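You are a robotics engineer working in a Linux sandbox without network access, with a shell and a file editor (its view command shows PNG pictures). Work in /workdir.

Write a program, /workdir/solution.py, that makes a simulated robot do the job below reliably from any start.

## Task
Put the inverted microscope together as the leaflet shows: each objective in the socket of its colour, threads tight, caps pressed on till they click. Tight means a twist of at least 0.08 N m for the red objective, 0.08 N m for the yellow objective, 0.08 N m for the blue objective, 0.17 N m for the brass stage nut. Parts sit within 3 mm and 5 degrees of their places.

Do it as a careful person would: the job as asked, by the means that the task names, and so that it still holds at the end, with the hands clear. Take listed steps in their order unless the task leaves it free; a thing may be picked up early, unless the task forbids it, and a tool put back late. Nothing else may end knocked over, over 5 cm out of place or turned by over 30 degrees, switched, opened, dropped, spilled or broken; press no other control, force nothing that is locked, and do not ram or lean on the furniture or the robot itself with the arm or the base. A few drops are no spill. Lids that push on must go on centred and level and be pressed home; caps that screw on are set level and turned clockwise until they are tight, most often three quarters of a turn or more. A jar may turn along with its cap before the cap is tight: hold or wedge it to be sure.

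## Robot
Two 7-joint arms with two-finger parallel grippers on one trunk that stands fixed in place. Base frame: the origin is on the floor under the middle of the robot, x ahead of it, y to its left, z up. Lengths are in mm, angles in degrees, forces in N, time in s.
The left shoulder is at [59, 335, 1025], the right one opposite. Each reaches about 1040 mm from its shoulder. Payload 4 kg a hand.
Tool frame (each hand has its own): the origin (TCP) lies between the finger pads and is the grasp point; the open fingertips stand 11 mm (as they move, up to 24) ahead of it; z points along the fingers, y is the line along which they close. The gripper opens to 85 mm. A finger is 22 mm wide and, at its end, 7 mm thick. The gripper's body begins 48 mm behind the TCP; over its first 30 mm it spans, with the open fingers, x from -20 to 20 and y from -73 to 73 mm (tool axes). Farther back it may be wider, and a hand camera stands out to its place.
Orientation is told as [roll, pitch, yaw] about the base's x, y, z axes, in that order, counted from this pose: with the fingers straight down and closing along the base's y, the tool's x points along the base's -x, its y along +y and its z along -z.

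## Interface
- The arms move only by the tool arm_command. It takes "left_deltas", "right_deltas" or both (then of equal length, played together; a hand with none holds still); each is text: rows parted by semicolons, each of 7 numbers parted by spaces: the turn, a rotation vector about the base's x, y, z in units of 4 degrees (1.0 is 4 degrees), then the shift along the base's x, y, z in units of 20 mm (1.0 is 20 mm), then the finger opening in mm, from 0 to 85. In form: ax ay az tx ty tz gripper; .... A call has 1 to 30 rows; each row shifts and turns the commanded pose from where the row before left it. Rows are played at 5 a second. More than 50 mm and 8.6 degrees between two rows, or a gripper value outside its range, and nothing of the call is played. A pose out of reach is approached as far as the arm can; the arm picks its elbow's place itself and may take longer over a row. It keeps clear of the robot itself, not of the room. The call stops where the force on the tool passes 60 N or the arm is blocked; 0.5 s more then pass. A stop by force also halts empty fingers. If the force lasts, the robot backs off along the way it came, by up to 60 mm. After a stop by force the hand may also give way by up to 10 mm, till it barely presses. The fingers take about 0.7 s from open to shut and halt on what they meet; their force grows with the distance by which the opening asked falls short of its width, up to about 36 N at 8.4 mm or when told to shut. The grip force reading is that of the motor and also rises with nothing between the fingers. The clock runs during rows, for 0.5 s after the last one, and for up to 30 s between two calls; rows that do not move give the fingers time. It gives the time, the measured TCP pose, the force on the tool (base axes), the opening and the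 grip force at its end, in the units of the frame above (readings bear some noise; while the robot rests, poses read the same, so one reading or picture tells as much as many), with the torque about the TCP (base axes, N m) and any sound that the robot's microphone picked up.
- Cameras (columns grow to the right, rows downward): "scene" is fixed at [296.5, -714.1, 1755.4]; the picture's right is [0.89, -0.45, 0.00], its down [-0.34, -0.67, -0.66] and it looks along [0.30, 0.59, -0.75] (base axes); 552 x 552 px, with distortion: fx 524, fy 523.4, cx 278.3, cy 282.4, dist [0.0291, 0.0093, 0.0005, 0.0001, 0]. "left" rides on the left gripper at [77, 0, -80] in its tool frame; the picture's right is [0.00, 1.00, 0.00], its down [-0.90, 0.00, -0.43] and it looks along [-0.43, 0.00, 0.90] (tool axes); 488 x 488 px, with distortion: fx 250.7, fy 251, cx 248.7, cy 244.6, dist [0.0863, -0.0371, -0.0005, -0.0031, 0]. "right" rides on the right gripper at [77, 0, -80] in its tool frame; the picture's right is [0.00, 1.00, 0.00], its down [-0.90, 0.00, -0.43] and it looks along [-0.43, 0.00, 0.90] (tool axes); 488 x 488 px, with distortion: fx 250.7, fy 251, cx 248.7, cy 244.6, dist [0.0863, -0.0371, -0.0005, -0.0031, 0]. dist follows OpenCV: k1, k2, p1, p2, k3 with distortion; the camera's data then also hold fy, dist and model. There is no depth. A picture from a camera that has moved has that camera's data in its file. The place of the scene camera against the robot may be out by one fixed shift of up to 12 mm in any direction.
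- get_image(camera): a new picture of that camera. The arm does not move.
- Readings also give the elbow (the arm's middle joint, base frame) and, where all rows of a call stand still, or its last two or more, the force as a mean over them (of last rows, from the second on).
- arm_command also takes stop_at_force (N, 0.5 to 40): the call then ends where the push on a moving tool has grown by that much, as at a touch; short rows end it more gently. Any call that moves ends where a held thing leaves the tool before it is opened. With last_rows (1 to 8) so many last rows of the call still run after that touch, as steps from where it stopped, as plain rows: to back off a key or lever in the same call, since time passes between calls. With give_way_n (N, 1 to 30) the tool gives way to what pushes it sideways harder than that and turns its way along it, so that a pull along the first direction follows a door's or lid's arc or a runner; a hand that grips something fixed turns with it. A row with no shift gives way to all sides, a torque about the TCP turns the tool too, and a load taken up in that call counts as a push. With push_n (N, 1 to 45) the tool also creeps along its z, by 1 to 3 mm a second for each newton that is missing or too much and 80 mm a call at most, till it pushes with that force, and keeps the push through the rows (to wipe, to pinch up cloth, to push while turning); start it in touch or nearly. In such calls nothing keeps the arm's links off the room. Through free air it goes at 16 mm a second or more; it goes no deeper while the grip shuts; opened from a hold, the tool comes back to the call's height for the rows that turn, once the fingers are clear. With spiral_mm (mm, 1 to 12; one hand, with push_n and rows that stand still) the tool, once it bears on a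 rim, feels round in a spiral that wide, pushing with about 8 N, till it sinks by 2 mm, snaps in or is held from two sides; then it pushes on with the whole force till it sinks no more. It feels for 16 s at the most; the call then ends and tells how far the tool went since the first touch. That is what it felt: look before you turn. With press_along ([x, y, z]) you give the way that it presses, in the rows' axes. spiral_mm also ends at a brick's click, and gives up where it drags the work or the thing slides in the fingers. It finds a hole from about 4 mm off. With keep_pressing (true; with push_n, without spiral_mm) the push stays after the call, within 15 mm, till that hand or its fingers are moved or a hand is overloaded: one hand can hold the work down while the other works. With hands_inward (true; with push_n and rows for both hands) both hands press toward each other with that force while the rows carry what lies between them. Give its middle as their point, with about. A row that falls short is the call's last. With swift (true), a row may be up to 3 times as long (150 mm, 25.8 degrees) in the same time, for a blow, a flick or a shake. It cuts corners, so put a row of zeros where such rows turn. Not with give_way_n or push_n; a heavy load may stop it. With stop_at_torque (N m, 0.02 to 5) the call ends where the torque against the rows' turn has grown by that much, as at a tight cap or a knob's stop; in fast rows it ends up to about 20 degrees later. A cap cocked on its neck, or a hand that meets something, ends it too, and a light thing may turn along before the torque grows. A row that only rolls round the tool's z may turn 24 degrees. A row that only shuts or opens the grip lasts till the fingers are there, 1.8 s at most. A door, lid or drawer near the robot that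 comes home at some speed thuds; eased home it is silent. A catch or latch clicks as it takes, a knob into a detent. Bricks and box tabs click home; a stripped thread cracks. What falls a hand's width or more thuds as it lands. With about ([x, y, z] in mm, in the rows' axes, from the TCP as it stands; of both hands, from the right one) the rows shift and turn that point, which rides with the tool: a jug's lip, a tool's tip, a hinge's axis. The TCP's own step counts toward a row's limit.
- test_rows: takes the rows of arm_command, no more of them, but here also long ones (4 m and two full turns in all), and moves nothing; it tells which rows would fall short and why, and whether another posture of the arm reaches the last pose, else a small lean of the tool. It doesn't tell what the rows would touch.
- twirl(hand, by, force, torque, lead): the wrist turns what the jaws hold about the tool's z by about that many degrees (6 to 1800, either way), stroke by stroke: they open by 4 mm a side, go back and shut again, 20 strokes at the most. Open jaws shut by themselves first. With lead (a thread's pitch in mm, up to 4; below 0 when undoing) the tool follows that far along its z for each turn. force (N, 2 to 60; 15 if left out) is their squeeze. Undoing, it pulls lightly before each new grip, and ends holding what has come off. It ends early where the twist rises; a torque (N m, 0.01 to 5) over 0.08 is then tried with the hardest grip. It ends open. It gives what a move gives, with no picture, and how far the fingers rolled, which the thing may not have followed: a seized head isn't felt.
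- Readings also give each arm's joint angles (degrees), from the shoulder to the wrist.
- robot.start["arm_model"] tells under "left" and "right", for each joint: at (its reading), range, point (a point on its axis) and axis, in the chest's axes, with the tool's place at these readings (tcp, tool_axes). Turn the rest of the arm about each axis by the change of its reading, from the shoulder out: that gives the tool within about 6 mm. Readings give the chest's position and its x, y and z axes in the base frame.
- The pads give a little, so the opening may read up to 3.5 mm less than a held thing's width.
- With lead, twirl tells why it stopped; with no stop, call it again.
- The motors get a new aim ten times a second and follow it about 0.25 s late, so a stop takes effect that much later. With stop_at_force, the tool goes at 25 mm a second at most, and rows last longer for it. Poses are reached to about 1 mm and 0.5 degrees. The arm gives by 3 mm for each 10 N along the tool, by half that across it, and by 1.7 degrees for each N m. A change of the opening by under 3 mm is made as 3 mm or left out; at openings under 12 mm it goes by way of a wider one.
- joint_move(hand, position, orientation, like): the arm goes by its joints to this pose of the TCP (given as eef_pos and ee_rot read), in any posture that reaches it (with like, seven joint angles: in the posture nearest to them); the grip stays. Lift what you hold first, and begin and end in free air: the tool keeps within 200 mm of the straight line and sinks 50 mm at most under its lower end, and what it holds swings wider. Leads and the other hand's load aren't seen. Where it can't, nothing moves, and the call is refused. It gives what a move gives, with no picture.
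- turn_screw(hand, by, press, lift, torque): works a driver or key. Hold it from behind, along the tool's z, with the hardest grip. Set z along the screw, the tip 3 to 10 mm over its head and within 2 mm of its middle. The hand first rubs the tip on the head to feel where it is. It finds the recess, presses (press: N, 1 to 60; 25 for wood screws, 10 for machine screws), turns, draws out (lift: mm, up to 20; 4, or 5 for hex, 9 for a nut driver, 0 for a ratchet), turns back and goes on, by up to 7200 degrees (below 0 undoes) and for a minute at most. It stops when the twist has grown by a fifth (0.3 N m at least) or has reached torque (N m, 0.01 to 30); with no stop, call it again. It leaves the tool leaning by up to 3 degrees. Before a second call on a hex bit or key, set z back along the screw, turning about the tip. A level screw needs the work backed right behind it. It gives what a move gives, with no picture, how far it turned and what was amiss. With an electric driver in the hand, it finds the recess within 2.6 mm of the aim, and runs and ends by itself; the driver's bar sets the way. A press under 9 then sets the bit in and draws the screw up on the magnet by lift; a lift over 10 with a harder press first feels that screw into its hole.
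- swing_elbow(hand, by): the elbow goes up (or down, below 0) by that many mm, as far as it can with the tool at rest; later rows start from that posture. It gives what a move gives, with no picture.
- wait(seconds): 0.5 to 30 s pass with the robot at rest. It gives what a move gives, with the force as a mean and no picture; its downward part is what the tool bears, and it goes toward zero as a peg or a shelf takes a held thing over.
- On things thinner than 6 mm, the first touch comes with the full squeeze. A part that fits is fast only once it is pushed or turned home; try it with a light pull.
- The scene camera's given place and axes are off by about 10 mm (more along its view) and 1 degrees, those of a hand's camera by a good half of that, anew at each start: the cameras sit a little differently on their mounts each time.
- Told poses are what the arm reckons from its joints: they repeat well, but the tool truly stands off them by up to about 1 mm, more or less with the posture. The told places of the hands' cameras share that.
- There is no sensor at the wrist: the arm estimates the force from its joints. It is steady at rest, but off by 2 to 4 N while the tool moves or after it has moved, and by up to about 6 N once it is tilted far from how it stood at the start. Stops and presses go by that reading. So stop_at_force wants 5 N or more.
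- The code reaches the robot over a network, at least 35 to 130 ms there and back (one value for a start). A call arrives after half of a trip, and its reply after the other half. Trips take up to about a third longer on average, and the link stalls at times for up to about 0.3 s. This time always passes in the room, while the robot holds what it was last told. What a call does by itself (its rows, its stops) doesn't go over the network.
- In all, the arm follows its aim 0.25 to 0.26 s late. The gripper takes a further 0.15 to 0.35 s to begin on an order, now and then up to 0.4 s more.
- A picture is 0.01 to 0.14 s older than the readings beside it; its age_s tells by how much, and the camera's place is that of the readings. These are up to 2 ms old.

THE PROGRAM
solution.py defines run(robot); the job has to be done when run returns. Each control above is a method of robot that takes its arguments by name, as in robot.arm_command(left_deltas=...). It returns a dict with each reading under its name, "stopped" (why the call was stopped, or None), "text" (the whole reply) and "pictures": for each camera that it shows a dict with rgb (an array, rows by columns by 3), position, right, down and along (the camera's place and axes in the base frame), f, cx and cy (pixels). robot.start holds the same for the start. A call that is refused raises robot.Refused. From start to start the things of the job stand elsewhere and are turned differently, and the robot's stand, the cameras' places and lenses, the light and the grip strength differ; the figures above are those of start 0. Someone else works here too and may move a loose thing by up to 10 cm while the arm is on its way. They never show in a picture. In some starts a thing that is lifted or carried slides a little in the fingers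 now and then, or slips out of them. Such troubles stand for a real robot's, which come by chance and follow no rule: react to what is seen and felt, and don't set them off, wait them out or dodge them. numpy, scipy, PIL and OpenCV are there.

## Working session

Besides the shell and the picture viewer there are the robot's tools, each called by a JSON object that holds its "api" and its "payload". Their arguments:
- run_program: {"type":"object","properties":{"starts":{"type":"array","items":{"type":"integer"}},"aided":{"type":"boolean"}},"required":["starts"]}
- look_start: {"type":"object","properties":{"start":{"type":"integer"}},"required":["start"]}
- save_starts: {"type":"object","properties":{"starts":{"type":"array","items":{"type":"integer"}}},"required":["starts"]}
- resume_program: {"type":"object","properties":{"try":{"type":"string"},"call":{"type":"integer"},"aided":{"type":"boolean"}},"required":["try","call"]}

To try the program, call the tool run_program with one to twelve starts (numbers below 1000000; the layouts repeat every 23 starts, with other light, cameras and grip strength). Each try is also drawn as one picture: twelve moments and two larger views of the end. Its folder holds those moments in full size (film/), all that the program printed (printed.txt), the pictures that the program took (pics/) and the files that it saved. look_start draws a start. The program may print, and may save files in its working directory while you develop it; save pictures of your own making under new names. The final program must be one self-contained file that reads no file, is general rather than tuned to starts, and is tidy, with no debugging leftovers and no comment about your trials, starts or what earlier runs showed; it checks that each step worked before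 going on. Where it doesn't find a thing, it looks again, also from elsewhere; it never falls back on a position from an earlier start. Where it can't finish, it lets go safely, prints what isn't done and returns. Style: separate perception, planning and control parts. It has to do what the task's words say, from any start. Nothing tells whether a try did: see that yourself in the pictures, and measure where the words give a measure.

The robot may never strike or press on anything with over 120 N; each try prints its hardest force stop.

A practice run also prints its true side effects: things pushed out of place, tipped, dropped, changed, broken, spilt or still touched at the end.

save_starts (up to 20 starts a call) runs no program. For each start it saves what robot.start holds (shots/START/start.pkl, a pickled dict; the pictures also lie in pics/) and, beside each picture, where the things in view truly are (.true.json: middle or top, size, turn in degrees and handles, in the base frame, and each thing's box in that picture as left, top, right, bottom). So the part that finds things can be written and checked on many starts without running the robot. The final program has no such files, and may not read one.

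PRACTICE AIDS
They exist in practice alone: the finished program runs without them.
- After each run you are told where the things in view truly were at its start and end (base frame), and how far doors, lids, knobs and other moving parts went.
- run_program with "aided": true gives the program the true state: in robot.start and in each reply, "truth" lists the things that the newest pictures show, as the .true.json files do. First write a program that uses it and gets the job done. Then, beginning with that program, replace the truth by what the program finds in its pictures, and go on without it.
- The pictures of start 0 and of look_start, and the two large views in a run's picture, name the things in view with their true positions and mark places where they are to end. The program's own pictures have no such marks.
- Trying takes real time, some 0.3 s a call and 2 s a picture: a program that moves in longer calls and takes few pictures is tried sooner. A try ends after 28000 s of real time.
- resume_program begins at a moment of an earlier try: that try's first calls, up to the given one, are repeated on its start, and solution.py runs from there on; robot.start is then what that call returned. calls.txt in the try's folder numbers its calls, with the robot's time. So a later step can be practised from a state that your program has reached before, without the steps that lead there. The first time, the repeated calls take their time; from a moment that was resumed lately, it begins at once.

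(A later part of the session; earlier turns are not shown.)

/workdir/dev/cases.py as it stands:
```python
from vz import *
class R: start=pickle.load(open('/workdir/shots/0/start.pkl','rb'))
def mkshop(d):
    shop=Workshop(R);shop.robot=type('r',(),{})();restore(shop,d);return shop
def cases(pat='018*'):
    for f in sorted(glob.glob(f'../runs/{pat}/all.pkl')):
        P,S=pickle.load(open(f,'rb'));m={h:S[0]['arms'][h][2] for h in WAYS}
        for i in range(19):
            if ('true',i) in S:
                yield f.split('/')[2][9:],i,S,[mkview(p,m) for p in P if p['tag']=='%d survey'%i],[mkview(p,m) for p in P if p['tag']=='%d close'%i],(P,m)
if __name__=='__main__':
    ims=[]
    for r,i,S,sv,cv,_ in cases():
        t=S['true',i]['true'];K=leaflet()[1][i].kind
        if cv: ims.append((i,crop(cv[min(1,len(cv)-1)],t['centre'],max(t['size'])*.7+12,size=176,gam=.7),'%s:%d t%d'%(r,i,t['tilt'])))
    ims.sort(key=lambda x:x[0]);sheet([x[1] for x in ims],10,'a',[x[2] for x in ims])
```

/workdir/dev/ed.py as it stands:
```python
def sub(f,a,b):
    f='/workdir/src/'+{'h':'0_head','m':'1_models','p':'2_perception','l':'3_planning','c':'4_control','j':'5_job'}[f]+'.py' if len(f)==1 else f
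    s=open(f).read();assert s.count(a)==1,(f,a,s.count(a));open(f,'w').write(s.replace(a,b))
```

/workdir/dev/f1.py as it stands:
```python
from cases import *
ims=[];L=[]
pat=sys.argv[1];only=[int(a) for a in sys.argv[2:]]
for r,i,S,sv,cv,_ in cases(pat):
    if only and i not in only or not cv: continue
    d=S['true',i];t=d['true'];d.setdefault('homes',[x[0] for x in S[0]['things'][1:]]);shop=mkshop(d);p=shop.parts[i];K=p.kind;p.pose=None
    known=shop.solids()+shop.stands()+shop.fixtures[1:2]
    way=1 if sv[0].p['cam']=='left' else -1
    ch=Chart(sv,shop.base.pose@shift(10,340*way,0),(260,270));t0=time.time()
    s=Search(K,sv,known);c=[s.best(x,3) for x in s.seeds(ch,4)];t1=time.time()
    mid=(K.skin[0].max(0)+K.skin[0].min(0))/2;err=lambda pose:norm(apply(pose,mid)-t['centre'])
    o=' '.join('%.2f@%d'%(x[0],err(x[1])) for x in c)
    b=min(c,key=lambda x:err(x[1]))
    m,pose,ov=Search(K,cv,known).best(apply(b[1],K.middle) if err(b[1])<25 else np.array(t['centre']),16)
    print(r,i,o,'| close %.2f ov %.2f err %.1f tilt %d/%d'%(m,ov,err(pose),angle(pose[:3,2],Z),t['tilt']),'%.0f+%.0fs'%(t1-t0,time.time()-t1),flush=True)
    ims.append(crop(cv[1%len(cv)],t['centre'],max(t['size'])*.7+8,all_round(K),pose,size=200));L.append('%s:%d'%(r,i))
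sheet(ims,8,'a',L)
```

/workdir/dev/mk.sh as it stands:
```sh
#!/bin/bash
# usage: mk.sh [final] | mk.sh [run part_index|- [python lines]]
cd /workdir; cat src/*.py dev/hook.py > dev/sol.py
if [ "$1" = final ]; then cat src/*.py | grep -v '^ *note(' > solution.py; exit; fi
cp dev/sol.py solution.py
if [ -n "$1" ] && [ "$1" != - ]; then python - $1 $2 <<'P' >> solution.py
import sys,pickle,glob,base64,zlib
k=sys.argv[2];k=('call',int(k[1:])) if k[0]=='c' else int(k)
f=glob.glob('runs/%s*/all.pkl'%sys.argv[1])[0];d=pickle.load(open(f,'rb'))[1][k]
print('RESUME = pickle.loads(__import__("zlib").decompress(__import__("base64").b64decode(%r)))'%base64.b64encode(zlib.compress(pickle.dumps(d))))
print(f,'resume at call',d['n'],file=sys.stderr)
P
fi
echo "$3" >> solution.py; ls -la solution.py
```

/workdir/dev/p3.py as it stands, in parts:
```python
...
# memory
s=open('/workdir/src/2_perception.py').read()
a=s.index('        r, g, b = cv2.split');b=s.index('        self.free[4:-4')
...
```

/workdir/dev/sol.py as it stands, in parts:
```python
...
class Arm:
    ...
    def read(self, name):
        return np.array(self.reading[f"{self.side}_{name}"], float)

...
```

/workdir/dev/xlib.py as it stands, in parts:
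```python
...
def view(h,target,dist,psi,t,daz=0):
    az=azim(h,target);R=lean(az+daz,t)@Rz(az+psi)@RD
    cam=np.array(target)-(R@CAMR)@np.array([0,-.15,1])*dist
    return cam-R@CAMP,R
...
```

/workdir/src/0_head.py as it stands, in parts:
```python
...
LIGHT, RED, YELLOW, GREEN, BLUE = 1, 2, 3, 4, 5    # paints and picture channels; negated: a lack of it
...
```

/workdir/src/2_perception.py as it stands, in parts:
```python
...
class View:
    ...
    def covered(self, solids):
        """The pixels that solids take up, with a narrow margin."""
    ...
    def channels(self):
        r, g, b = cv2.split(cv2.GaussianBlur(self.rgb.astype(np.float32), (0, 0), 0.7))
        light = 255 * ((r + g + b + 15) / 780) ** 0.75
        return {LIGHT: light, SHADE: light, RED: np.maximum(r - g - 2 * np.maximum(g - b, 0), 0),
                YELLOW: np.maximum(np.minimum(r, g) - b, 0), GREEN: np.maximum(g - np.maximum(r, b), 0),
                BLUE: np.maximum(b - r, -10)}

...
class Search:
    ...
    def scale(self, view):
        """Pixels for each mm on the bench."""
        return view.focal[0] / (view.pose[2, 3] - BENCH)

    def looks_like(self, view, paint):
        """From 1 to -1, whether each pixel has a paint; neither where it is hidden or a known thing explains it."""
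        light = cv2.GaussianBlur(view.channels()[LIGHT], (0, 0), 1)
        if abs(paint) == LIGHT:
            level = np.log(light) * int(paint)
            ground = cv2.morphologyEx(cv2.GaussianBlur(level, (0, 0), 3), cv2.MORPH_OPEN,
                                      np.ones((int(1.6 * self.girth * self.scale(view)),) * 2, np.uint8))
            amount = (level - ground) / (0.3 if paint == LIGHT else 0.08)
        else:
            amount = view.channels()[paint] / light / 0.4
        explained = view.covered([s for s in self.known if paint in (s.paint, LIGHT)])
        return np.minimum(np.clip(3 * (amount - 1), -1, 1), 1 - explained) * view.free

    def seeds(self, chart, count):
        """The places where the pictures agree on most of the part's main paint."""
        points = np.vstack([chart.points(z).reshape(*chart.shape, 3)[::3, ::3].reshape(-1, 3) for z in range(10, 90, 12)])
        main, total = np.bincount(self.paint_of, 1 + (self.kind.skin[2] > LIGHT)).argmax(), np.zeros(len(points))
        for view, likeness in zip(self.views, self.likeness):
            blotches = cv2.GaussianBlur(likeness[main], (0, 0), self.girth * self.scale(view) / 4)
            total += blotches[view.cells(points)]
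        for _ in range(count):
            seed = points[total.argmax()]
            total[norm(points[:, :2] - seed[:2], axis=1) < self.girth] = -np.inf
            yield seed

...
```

View /workdir/v/a.png

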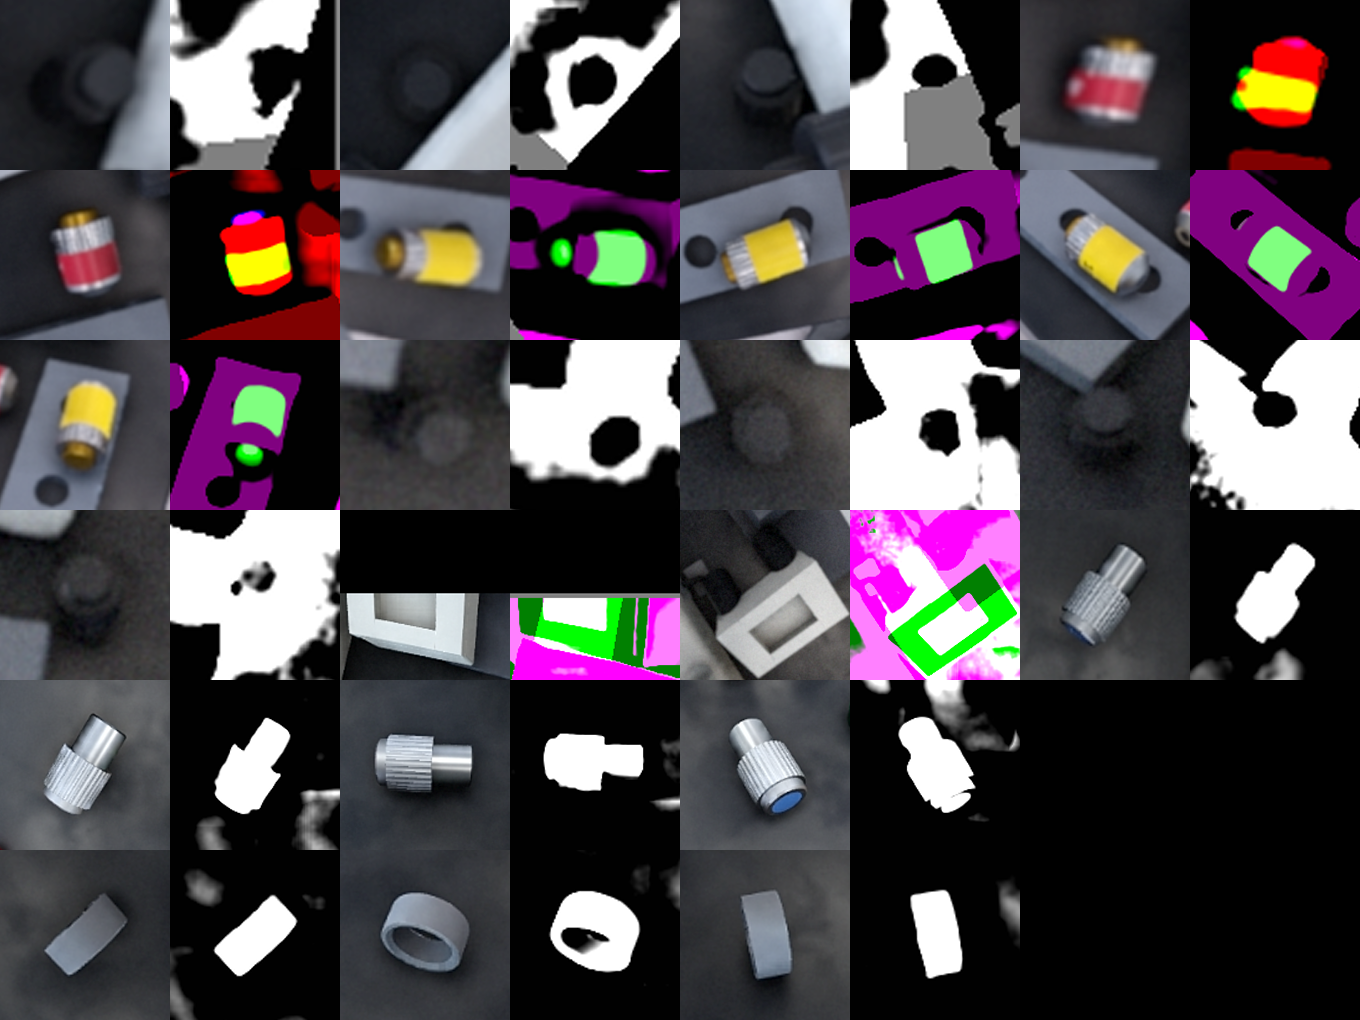

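```bash
cd /workdir/dev; cat > p6.py <<'E'
from ed import sub
s=open('/workdir/src/2_perception.py').read()
a=s.index('        light = cv2.GaussianBlur(view.channels()[LIGHT], (0, 0), 1)');b=s.index('    def seeds(')
s=s[:a]+'''        light = view.channels()[LIGHT]
        hues = {hue: np.clip(7.5 * view.channels()[hue] / light - 3, -1, 1) for hue in (RED, YELLOW, GREEN, BLUE)}
        if paint in hues:
            likeness = hues[paint]
        else:
            patch = np.ones((int(1.6 * self.girth * self.scale(view)),) * 2, np.uint8)
            ground = cv2.morphologyEx(cv2.GaussianBlur(light, (0, 0), 3), cv2.MORPH_OPEN, patch)
            likeness = np.minimum(np.clip(10 * np.log(light / ground) - 3, -1, 1) * int(paint), -np.max([*hues.values()], 0))
        explained = view.covered([solid for solid in self.known if solid.paint == paint])
        return np.minimum(likeness, ~explained) * view.free

'''+s[b:]
open('/workdir/src/2_perception.py','w').write(s)
E
python p6.py; ./mk.sh >/dev/null; sed -i 's/Search(K,cv,known)/Search(K,cv if len(cv)>2 else cv+sv,known)/' f1.py; python f1.py '018*' 1 2 3 4 9 10 13 15
```

```text
1 1 0.22@295 0.09@281 0.39@5 0.00@368 | close 0.48 ov 0.24 err 1.3 tilt 85/92 4+4s
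1 2 0.42@5 0.33@11 0.13@249 0.05@292 | close 0.46 ov 0.17 err 0.7 tilt 89/91 5+3s
1 3 0.42@9 0.12@121 0.04@62 -0.11@288 | close 0.54 ov 0.33 err 0.7 tilt 92/91 4+2s
1 4 0.34@307 0.27@31 0.30@39 0.33@273 | close 0.67 ov 0.62 err 1.7 tilt 10/10 5+5s
15 1 0.46@2 0.27@291 0.10@271 0.00@218 | close 0.50 ov 0.21 err 1.1 tilt 91/92 3+2s
15 2 0.48@2 0.14@56 0.00@333 0.11@224 | close 0.48 ov 0.16 err 0.8 tilt 95/91 4+4s
15 3 0.63@1 0.06@181 -0.05@75 -0.01@58 | close 0.56 ov 0.39 err 1.2 tilt 90/91 3+2s
15 4 0.32@305 0.34@31 0.39@30 0.35@225 | close 0.51 ov 0.62 err 12.0 tilt 21/9 6+5s
16 1 0.24@218 0.47@0 0.13@202 0.00@238 | close 0.54 ov 0.46 err 2.0 tilt 73/75 4+2s
16 2 0.23@3 0.09@126 0.08@187 0.00@235 | close 0.35 ov 0.03 err 1.0 tilt 1/0 4+2s
16 3 0.54@0 0.13@41 -0.05@251 -0.04@229 | close 0.52 ov 0.36 err 0.9 tilt 112/112 3+2s
16 4 0.36@315 0.48@11 0.34@28 0.30@265 | close 0.47 ov 0.60 err 4.8 tilt 164/1 4+5s
16 9 0.27@212 0.19@276 0.23@102 0.13@240 | close 0.41 ov 0.25 err 9.1 tilt 150/159 4+5s
16 10 0.71@13 0.22@202 0.10@151 0.11@216 | close 0.65 ov 0.44 err 0.6 tilt 89/90 5+2s
16 13 0.79@372 0.71@387 0.56@430 0.28@565 | close 0.84 ov 0.72 err 0.1 tilt 90/90 4+1s
16 15 0.40@322 0.42@278 0.37@182 0.32@267 | close 0.46 ov 0.84 err 140.7 tilt 81/58 7+5s
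8 1 0.24@206 0.34@4 0.19@196 0.00@250 | close 0.42 ov 0.06 err 1.0 tilt 92/95 4+2s
8 2 0.42@6 0.00@270 -0.06@119 0.48@212 | close 0.49 ov 0.21 err 1.7 tilt 91/91 3+2s
8 3 0.60@3 0.11@158 -0.10@73 0.00@234 | close 0.61 ov 0.38 err 0.4 tilt 88/91 3+2s
8 4 0.35@286 0.33@22 0.29@45 0.28@245 | close 0.44 ov 0.45 err 2.6 tilt 170/1 3+5s
```

View /workdir/v/a.png

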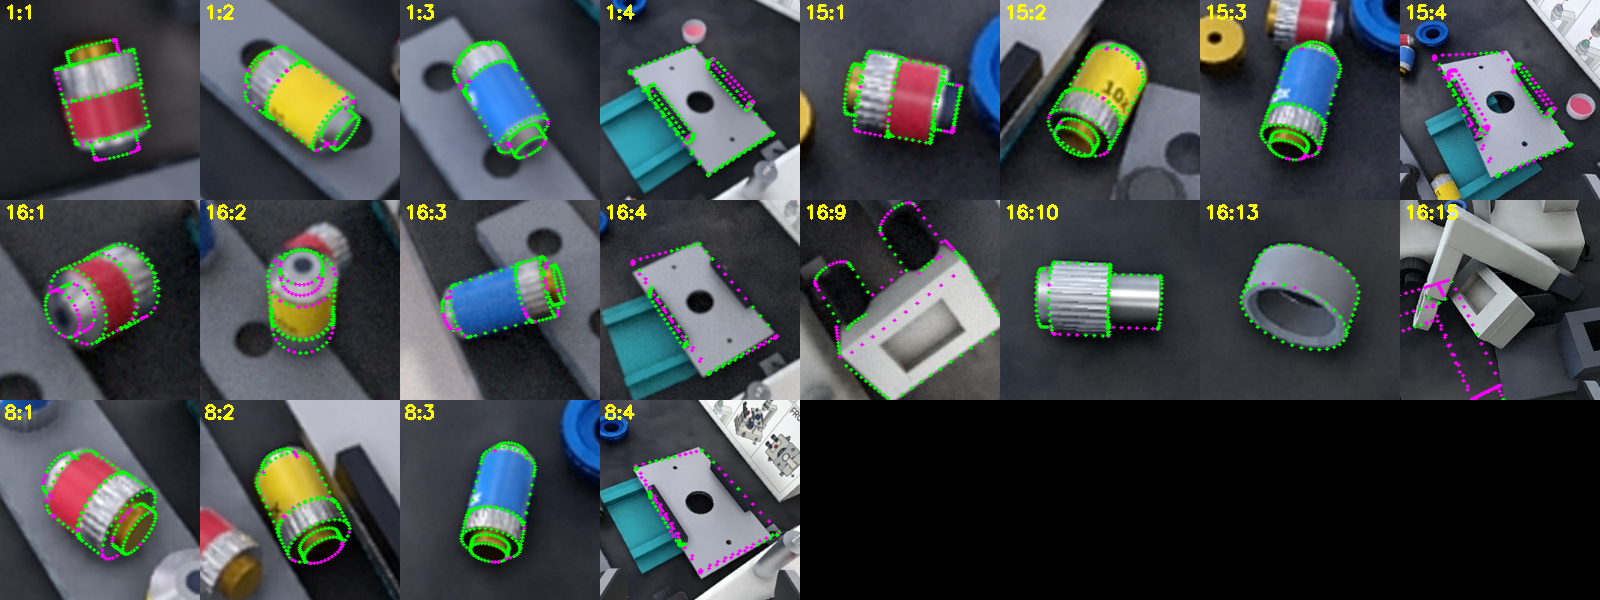

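```bash
cd /workdir && wc -l src/* dev/* && cat src/0_head.py
```

```text
   123 src/0_head.py
   308 src/1_models.py
   391 src/2_perception.py
   198 src/3_planning.py
   197 src/4_control.py
   283 src/5_job.py
    20 dev/a1.py
    16 dev/a2.py
    10 dev/a3.py
    16 dev/a4.py
    30 dev/c1.py
    39 dev/c2.py
    17 dev/c3.py
    22 dev/c4.py
    16 dev/cases.py
    60 dev/e.py
    16 dev/e1.py
    23 dev/e2.py
    30 dev/e3.py
    19 dev/e4.py
     3 dev/ed.py
    17 dev/f1.py
    11 dev/f2.py
    77 dev/fit0.py
    84 dev/hook.py
    23 dev/layouts.pkl
     2 dev/lg.sh
     0 dev/m004.pkl
     1 dev/m004b.pkl
     1 dev/m004c.pkl
    14 dev/mk.sh
     6 dev/notes.py
    63 dev/p1.py
    77 dev/p2.py
    84 dev/p3.py
    40 dev/p4.py
   195 dev/p5.py
    16 dev/p6.py
     8 dev/pv.py
    26 dev/scatter.py
  1584 dev/sol.py
    10 dev/t1.py
    19 dev/t10.py
    15 dev/t11.py
    10 dev/t2.py
     3 dev/t3.py
    24 dev/t4.py
    12 dev/t5.py
     9 dev/t6.py
    25 dev/t7.py
     9 dev/t8.py
     9 dev/t9.py
    13 dev/util.py
    40 dev/vz.py
    83 dev/xlib.py
  4447 total
"""Assemble the inverted microscope in the order of its leaflet.

The file has five parts: the models of the kit and of the hand, perception (edge models fitted to
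pictures), planning (reach, clearance, grasps and routes), control (arm moves and contact skills)
and the job, which takes the steps one by one and checks each.

Lengths are in mm and angles in degrees. Poses are 4 x 4 matrices in the robot's base frame.
"""
import itertools
from contextlib import suppress
from dataclasses import dataclass, field, replace
from functools import cached_property, lru_cache

import cv2
import numpy as np
from scipy.optimize import least_squares
from scipy.spatial.transform import Rotation

# ======================================================================================
# Geometry
# ======================================================================================

X, Y, Z = np.eye(3)
inv = np.linalg.inv
norm = np.linalg.norm

LIGHT, RED, YELLOW, GREEN, BLUE = 1, 2, 3, 4, 5    # paints and picture channels; negated: a lack of it
DARK, SHADE = -LIGHT, 6                            # SHADE stands for light or dark


def shift(*offset):
    pose = np.eye(4)
    pose[:3, 3] = np.ravel(offset)
    return pose


def turn(vector):
    """The pose turned by a rotation vector."""
    pose = np.eye(4)
    pose[:3, :3] = cv2.Rodrigues(np.radians(np.asarray(vector, float)))[0]
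    return pose


def twist(six):
    return shift(six[:3]) @ turn(six[3:])


def apply(pose, points):
    return np.asarray(points, float) @ pose[:3, :3].T + pose[:3, 3]


def about(frame, motion):
    """A motion given in the axes of a frame, as a motion in the outer axes."""
    return frame @ motion @ inv(frame)


def unit(vector):
    return vector / np.maximum(norm(vector, axis=-1, keepdims=True), 1e-9)


def angle(a, b):
    return np.degrees(np.arccos(np.clip(unit(a) @ unit(b), -1, 1)))


def bearing(vector):
    return np.degrees(np.arctan2(vector[1], vector[0]))


def difference(a, b):
    """The shift and the rotation vector that lead from pose a to pose b."""
    return b[:3, 3] - a[:3, 3], Rotation.from_matrix(b[:3, :3] @ a[:3, :3].T).as_rotvec(degrees=True)


def between(a, b, shares):
    offset, rotation = difference(a, b)
    return [shift(offset * s) @ about(shift(a[:3, 3]), turn(rotation * s)) @ a for s in shares]


def tip_onto(a, b):
    """The shortest turn that takes direction a to direction b."""
    return turn(unit(np.cross(a, b)) * angle(a, b))


@dataclass
class Solid:
    """A box, or a cylinder along z, around the origin of its pose."""
    pose: np.ndarray
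    half: np.ndarray
    round: bool = False
    paint: int = LIGHT

    def at(self, pose):
        return Solid(pose @ self.pose, self.half, self.round, self.paint)

    def distance(self, points):
        local = np.abs((points - self.pose[:3, 3]) @ self.pose[:3, :3])
        if self.round:
            over = np.stack([np.hypot(local[:, 0], local[:, 1]), local[:, 2]], 1) - self.half[1:]
        else:
            over = local - self.half
        return norm(np.maximum(over, 0), axis=1) + np.minimum(over.max(1), 0)

    def normals(self, points):
        return unit(np.stack([self.distance(points + e) - self.distance(points - e) for e in 0.1 * np.eye(3)], 1))

    def surface(self, spacing):
        axes = [np.linspace(-1, 1, int(2 * h / spacing) + 2) for h in self.half]
        grid = np.stack(np.meshgrid(*axes), -1).reshape(-1, 3)
        grid = grid[np.abs(grid).max(1) == 1]
        if self.round:
            grid[:, :2] = unit(grid[:, :2]) * np.abs(grid[:, :2]).max(1, keepdims=True)
        return apply(self.pose, grid * self.half)


def box(x, y, z, paint=LIGHT):
    spans = np.array([x, y, z], float)
    return Solid(shift(spans.mean(1)), np.abs(spans[:, 1] - spans[:, 0]) / 2, False, paint)


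def cylinder(radius, low, high, x=0, y=0, paint=LIGHT):
    return Solid(shift(x, y, (low + high) / 2), np.array([radius, radius, (high - low) / 2]), True, paint)
```

```bash
cd /workdir && cat src/1_models.py
```

```text
# ======================================================================================
# Models
# ======================================================================================

FAR, ANY, NEAR = 1, 0, -1                          # the side of a face on which its edge shows


@dataclass
class Edges:
    """Sample points on outlines: where, along what, which way is out, and how they show."""
    point: np.ndarray
    along: np.ndarray
    out: np.ndarray
    channel: np.ndarray
    side: np.ndarray

    def at(self, pose):
        axes = pose[:3, :3].T
        return Edges(apply(pose, self.point), self.along @ axes, self.out @ axes, self.channel, self.side)

    def __getitem__(self, chosen):
        return Edges(*(column[chosen] for column in vars(self).values()))

    def __len__(self):
        return len(self.point)


def join(*edges):
    return Edges(*(np.concatenate(columns) for columns in zip(*(vars(e).values() for e in edges))))


def circle(radius, z, channel, side=ANY, x=0, y=0, count=32):
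    angles = np.arange(count) * 2 * np.pi / count
    out = np.stack([np.cos(angles), np.sin(angles), np.zeros(count)], 1)
    return Edges(out * radius + [x, y, z], np.cross(Z, out), out, np.full(count, channel), np.full(count, side))


def line(a, b, out, channel, side=ANY, count=10):
    a, b, each = np.array(a, float), np.array(b, float), np.ones((count, 1))
    points = a + (b - a) * np.linspace(0.1, 0.9, count)[:, None]
    return Edges(points, each * unit(b - a), each * out, np.full(count, channel), np.full(count, side))


def rectangle(x, half_x, half_y, z, channel, side=ANY):
    corners = [np.array([x + i * half_x, j * half_y, z]) for i, j in ((1, -1), (1, 1), (-1, 1), (-1, -1))]
    return join(*(line(corners[i], corners[(i + 1) % 4], out, channel, side)
                  for i, out in enumerate((X, Y, -X, -Y))))


@dataclass
class Grip:
    """Where the pads take a part: between two heights, on a vertical line at x."""
    width: float
    low: float
    high: float
    x: float = 0
    headings: tuple = (0,)
    lean: int = 65           # how far the tool may lean from the part's axis
    squeeze: float = 12      # how much less than its width the jaws are asked for
    give: float = 0          # how much narrower that makes it

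    @property
    def shut(self):
        """The opening that is asked for to hold it."""
        return max(self.width - self.squeeze, 0)

    @property
    def wide(self):
        """The opening on the way to the part."""
        return self.width + 16

    @property
    def loose(self):
        """The opening that lets it go."""
        return self.width + 9

    def fits(self, opening):
        return self.width - self.give - 5 < opening < self.width + 4


@dataclass(eq=False)
class Kind:
    """The shape and looks of a part. Its origin is under its middle, z is the way it lifts off."""
    name: str
    solids: list
    edges: Edges
    grips: list = ()         # the best first
    walls: tuple = ()        # (cylinder, channel) pairs whose side outlines show
    marks: tuple = ()        # edges of hollows, which tell which way up it lies
    opaque: bool = False     # whether its own solids are taken to hide some of its edges
    symmetry: int = 0        # how many headings look alike; 0 for a round part
    entry: float = 0         # how far above its seat it first meets its partner
    level: float = 0         # the height of its foot above the bench where it is kept
    sag: float = 0           # how far the play of its socket lets it lean toward -x
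    stand: tuple = ()        # the solids of what it is kept on
    lift: float = 24         # how far it has to rise straight from where it is kept
    fastening: str = "set"   # "set", "screw" or "click"
    travel: float = 0        # how far it sinks while it is fastened
    rim: float = 0           # the opening at which the fingertips bear on its top

    @property
    def height(self):
        return self.skin[0][:, 2].max()

    @property
    def radius(self):
        return norm(self.skin[0][:, :2], axis=1).max()

    @cached_property
    def middle(self):
        """Its centre of gravity, roughly."""
        return np.average([s.pose[:3, 3] for s in self.solids], 0, [s.half.prod() for s in self.solids])

    @cached_property
    def skin(self):
        """Points spread over its outside, with their normals and paints."""
        spacing = np.sqrt(sum(s.half @ np.roll(s.half, 1) for s in self.solids)) / 5
        patches = []
        for solid in self.solids:
            points = solid.surface(spacing)
            above = points + solid.normals(points)
            points = points[np.min([other.distance(above) for other in self.solids], 0) > 0]
            patches.append((points, solid.normals(points), np.full(len(points), solid.paint)))
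        return [np.concatenate(column) for column in zip(*patches)]


BENCH = 900                  # nominal height of the bench top
AXIS = 33                    # the optical axis lies this far behind the turret's middle
SOCKETS = {RED: (0, 33), YELLOW: (33, 0), BLUE: (0, -33), DARK: (-33, 0)}
RACK = box((-100, 100), (-22, 22), (-6.5, 4))    # around the middle of the four feet that stand in it
TUBES = [shift(-46.3, y, 71.3) @ turn(-40 * Y) for y in (31, -31)]

BASE = Kind(
    "microscope base",
    [box((-140, 160), (-85, 85), (0, 58)), box((-137, -79), (-48, 48), (58, 96)),
     box((-123, -93), (-25, 25), (96, 105)), box((112, 156), (-28, 28), (58, 113.5)),
     box((-80, -38), (-114, 114), (8, 52), DARK), box((95, 127), (-114, 114), (0, 35)),
     cylinder(50, 58, 70.5, paint=DARK), *(cylinder(14, 70, 76, *at, paint) for paint, at in SOCKETS.items()),
     *(cylinder(r, 58, top, AXIS, y) for y in (70, -70) for r, top in ((9, 128), (3, 146.5)))],
    join(*(circle(r, 76, sign * colour, ANY, *SOCKETS[colour])
           for colour in (RED, YELLOW, BLUE) for r, sign in ((13.8, 1), (7.85, -1))),
         circle(49.4, 70.5, DARK, FAR, count=48),
         rectangle(134, 12.1, 16.1, 113.5, DARK), rectangle(134, 22.2, 28.2, 113.5, LIGHT, FAR)),
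    symmetry=1)


def objective(name, colour, height):
    return Kind(
        name, [cylinder(7.5, 0, 4, paint=YELLOW), cylinder(12, 4, 14), cylinder(11.5, 14, height - 6, paint=colour),
               cylinder(7, height - 6, height)],
        join(circle(3.2, height, DARK), circle(11.5, height - 5.7, -colour, NEAR), circle(11.55, 14.1, colour, NEAR)),
        [Grip(23, height - 17, height - 4)], walls=((cylinder(11.5, 14, height - 10), colour),),
        entry=4, level=6.5, fastening="screw", travel=3)


def tube_foot(tube):
    """The far end of the ellipse in which an eyepiece tube leaves the top of the head."""
    rim, axis = circle(14.5, 0, DARK).at(tube), tube[:3, 2]
    rim = rim[rim.out[:, 0] > 0.3]
    rim.point -= np.outer(rim.point[:, 2] - 43.4, axis / axis[2])
    rim.along -= np.outer(rim.along[:, 2], axis / axis[2])
    rim.out = np.cross(unit(rim.along), Z)
    return rim


OBJECTIVES = {RED: objective("red objective", RED, 32.8),
              YELLOW: objective("yellow objective", YELLOW, 41.8),
              BLUE: objective("blue objective", BLUE, 48.8)}
STOPPER = Kind("black socket stopper", [cylinder(7.5, 0, 4, paint=DARK), cylinder(11.4, 4, 19, paint=DARK)],
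               join(circle(11.3, 19, DARK, FAR), circle(11.2, 4.7, DARK, NEAR)), [Grip(22.5, 7.5, 19)],
               walls=((cylinder(11.3, 5, 19), DARK),), entry=4, level=6.5, fastening="click", travel=1.3)
PLATE = Kind(
    "stage plate",
    [box((-55, 55), (-92, 92), (0, 7)), *(box((s * 45.8, s * 55), (-44.2, 44.2), (7, 21.5), DARK) for s in (1, -1))],
    join(circle(19.85, 7, DARK), *(circle(3.5, 7, DARK, y=y, count=12) for y in (70, -70)),
         *(line((-55, s * 92, 7), (55, s * 92, 7), s * Y, LIGHT, FAR, 16) for s in (1, -1)),
         *(line((s * 55, t * 52, 7), (s * 55, t * 92, 7), s * X, LIGHT, FAR) for s in (1, -1) for t in (1, -1)),
         *(line((s * 45.8, -44, z), (s * 45.8, 44, z), -s * X, DARK, side)
           for s in (1, -1) for z, side in ((21.5, FAR), (7, NEAR)))),
    [Grip(9.9, 8.2, 21.5, -50.3, (90, -90))], symmetry=2, entry=18.5,
    level=14.2, stand=(box((-50, 50), (-68, 68), (-14, -10), BLUE),
                       *(box((-50, 50), (s * 39, s * 51), (-10, 0), BLUE) for s in (1, -1))))
NUT = Kind("brass stage nut", [cylinder(8, 0, 4, paint=YELLOW), cylinder(12.5, 4, 16, paint=YELLOW)],
           join(circle(12.35, 16, YELLOW), circle(3, 16, -YELLOW, count=16)), [Grip(24.5, 4, 16)],
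           entry=11.5, fastening="screw", travel=6)
RING = Kind("blue dish ring", [cylinder(19.5, 0, 4.7, paint=BLUE), cylinder(26, 4.7, 15.4, paint=BLUE)],
            join(circle(26, 15.4, BLUE, FAR, count=48), circle(26, 4.7, BLUE, NEAR), circle(11.56, 11.5, -BLUE)),
            [Grip(52, 6.5, 15.4)], entry=4.7)
DISH = Kind("pink culture dish", [cylinder(18, 0, 13)],
            join(circle(18.1, 13, LIGHT, FAR), circle(18, 0, LIGHT, NEAR), circle(15.5, 7, RED, FAR)),
            [Grip(36, 5.2, 13, squeeze=4.5)], entry=4)
HEAD = Kind(
    "binocular head",
    [box((-28, 28), (-48, 48), (0, 43.4)), cylinder(14.4, 43, 60.7, 11.2, paint=DARK),
     *(cylinder(15, -45, 0, paint=DARK).at(tube) for tube in TUBES)],
    join(*(line((27.9, s * 16, 43.4), (27.9, s * 47, 43.4), X, LIGHT, FAR) for s in (1, -1)),
         *(line((-5, s * 47.7, 43.4), (27, s * 47.7, 43.4), s * Y, LIGHT, FAR) for s in (1, -1)),
         line((-27.9, -14, 43.4), (-27.9, 14, 43.4), -X, LIGHT, FAR),
         circle(14.4, 43.4, DARK, NEAR, 11.2), *(tube_foot(tube) for tube in TUBES),
         *(circle(12.1, 0, DARK, count=20).at(tube) for tube in TUBES)),
    [Grip(56, 28, 86, 0, (90, -90), 10), Grip(28.8, 45.5, 60.7, 11.2, (90, -90, 60, -60, 120, -120), 35)],
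    symmetry=1, entry=8, lift=50)
EYEPIECE = Kind("eyepiece", [cylinder(11.5, 0, 22), cylinder(15.5, 22, 46), cylinder(12.5, 46, 51.7)],
                join(circle(8.7, 51.7, BLUE), circle(8.7, 51.7, DARK, count=16)), [Grip(30.5, 28, 46)], entry=22)
CAP = Kind("red cap", [cylinder(15.1, 0, 13.6, paint=RED)],
           join(circle(15.1, 13.6, RED, FAR), circle(15.1, 0.5, RED, NEAR)), [Grip(30, 2, 13.6)],
           entry=8.3, fastening="click", travel=1.2)
EYECUP = Kind("grey eyecup", [cylinder(17.5, 0, 14.7)],
              join(circle(17.66, 14.55, LIGHT), circle(13.1, 12.7, DARK)), [Grip(35, 2, 14.7, squeeze=10, give=9)],
              entry=6, fastening="click", travel=1.2, rim=22)
PILLAR = Kind(
    "lamp pillar",
    [box((-12, 12), (-16, 16), (0, 50)), box((-15, 15), (-20, 20), (50, 179)),
     box((-75, 0), (-19, 19), (157, 179)), cylinder(28, 162, 179, -101)],
    join(circle(28.3, 179, LIGHT, FAR, -101, count=48)[7:42], circle(17.15, 179, DARK, ANY, -101),
         line((15.3, -20, 178.7), (15.3, 20, 178.7), X, LIGHT, FAR, 14),
         *(line((a, s * y, 178.6), (b, s * y, 178.6), s * Y, LIGHT, FAR)
           for s in (1, -1) for a, b, y in ((-75, -15, 19.2), (-15, 13, 20.1)))),
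    [Grip(38, 158, 179, -34, lean=70)], symmetry=1, entry=50,
    level=4, sag=0.5, stand=(box((-29, 29), (-33, 33), (0, 50)), box((-110, 44), (-44, 44), (-4, 0))), lift=62)
CONDENSER = Kind("condenser", [cylinder(17, 0, 36), cylinder(25, 36, 52), cylinder(20, 52, 56)],
                 join(circle(11.6, 52.1, BLUE), circle(24.9, 51.8, LIGHT, FAR)), [Grip(49.5, 38, 52)], entry=36)
FILTER = Kind("green filter", [cylinder(16, 0, 13, paint=GREEN)], circle(15.9, 13, GREEN), [Grip(32, 5, 13)], entry=4)
LAMP = Kind("lamp house", [cylinder(25, 0, 45.3)],
            join(circle(25, 45.3, LIGHT, FAR, count=48), circle(25, 41.4, LIGHT, NEAR, count=48),
                 circle(25, 0.5, LIGHT, NEAR)),
            [Grip(50, 22, 45)], entry=13, fastening="click", travel=1.2)

UNSEEN = box((-200, 200), (-550, 550), (0, 180))
BENCH_TOP = box((-200, 600), (-1500, 1500), (-100, -10))     # in the frame of the microscope's base
BACKDROP = box((0, 300), (-800, 800), (0, 420)).at(shift(165, 0, 0) @ turn(28 * Y))    # the leaflet's ground


@dataclass(eq=False)
class Thing:
    """A part of the kit: where it is, and where it belongs on its parent."""
    kind: Kind
    parent: "Thing" = None
    seat: np.ndarray = None
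    pose: np.ndarray = None
    home: np.ndarray = None                      # where it was last found standing as it is kept
    done: bool = False
    views: list = field(default_factory=list)    # pictures of it in its final place

    @property
    def solids(self):
        return [] if self.pose is None else [s.at(self.pose) for s in self.kind.solids]

    @property
    def place(self):
        """Its pose in the finished microscope."""
        return (self.parent.pose if self.parent.done else self.parent.place) @ self.seat


def leaflet():
    """The base, and the parts in the order in which they go on."""
    base = Thing(BASE, done=True)
    turret = [Thing(STOPPER, base, shift(*SOCKETS[DARK], 72.5))]
    turret += [Thing(kind, base, shift(*SOCKETS[colour], 72.5)) for colour, kind in OBJECTIVES.items()]
    plate = Thing(PLATE, base, shift(AXIS, 0, 128))
    nuts = [Thing(NUT, base, shift(AXIS, y, 135.7)) for y in (-70, 70)]
    ring = Thing(RING, plate, shift(0, 0, 3.1))
    dish = Thing(DISH, ring, shift(0, 0, 12))
    head = Thing(HEAD, base, shift(-108, 0, 96))
    eyepieces = [Thing(EYEPIECE, head, tube @ shift(0, 0, -22)) for tube in TUBES]
    caps = [Thing(CAP, head, shift(11.2, 0, 52.4))] + [Thing(EYECUP, e, shift(0, 0, 46)) for e in eyepieces]
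    pillar = Thing(PILLAR, base, shift(134, 0, 64))
    condenser = Thing(CONDENSER, pillar, shift(-101, 0, 143))
    top = [Thing(FILTER, condenser, shift(0, 0, 52)), Thing(LAMP, condenser, shift(0, 0, 52))]
    return base, [*turret, plate, *nuts, ring, dish, head, *eyepieces, *caps, pillar, condenser, *top]


SHOULDERS = {"left": np.array([59, 335, 1025.]), "right": np.array([59, -335, 1025.])}
UPPER_ARM, FOREARM, HAND = 420.8, 314.4, 309.5
CAMERA = shift(77, 0, -80) @ turn(-25.4 * Y) @ turn(90 * Z)    # in the tool's frame
PALM = box((-20, 20), (-42, 42), (-90, -48))
OPEN = 85
PAD = 11                                                       # half a finger's width


def fingertip(opening):
    """How far the fingertips stand ahead of the TCP."""
    return 11 + 57.15 * (np.sqrt(1 - (opening / 114.3 - 0.096) ** 2) - 0.763)


def finger_solids(opening):
    """Both fingers with their links, in the tool's frame, each with the berth it is given."""
    tip, y = fingertip(opening), opening / 2
    knuckle, pivot = np.array([0, y + 22, tip - 44]), np.array([0, 64, -88])
    link = shift(knuckle) @ tip_onto(Z, pivot - knuckle)
    finger = [(box((-PAD, PAD), (y, y + 7), (tip - 44, tip)), 0),
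              (box((-8, 8), (y + 7, y + 13.5), (tip - 40, tip - 7)), 1),
              (box((-8, 8), (y + 7, y + 26), (tip - 50, tip - 38)), 2),
              (box((-14, 14), (y + 1, y + 15), (tip - 70, tip - 46)), 1),
              (box((-10, 10), (-6, 6), (0, norm(pivot - knuckle))).at(link), 3)]
    return finger + [(solid.at(turn(180 * Z)), berth) for solid, berth in finger]


@lru_cache(maxsize=None)
def hand_points(opening):
    """Points on the hand's skin in the tool's frame, and the berth that each is given."""
    body = [PALM, cylinder(40, -150, -90), cylinder(48, -350, -150),
            box((-22, 22), (-14, 14), (-35, 4)).at(CAMERA), box((40, 85), (-48, 48), (-205, -145))]
    skins = [(solid.surface(6), berth) for solid, berth in finger_solids(opening)]
    skins += [(solid.surface(20), 10) for solid in body]
    return np.vstack([p for p, _ in skins]), np.concatenate([np.full(len(p), b) for p, b in skins])
```

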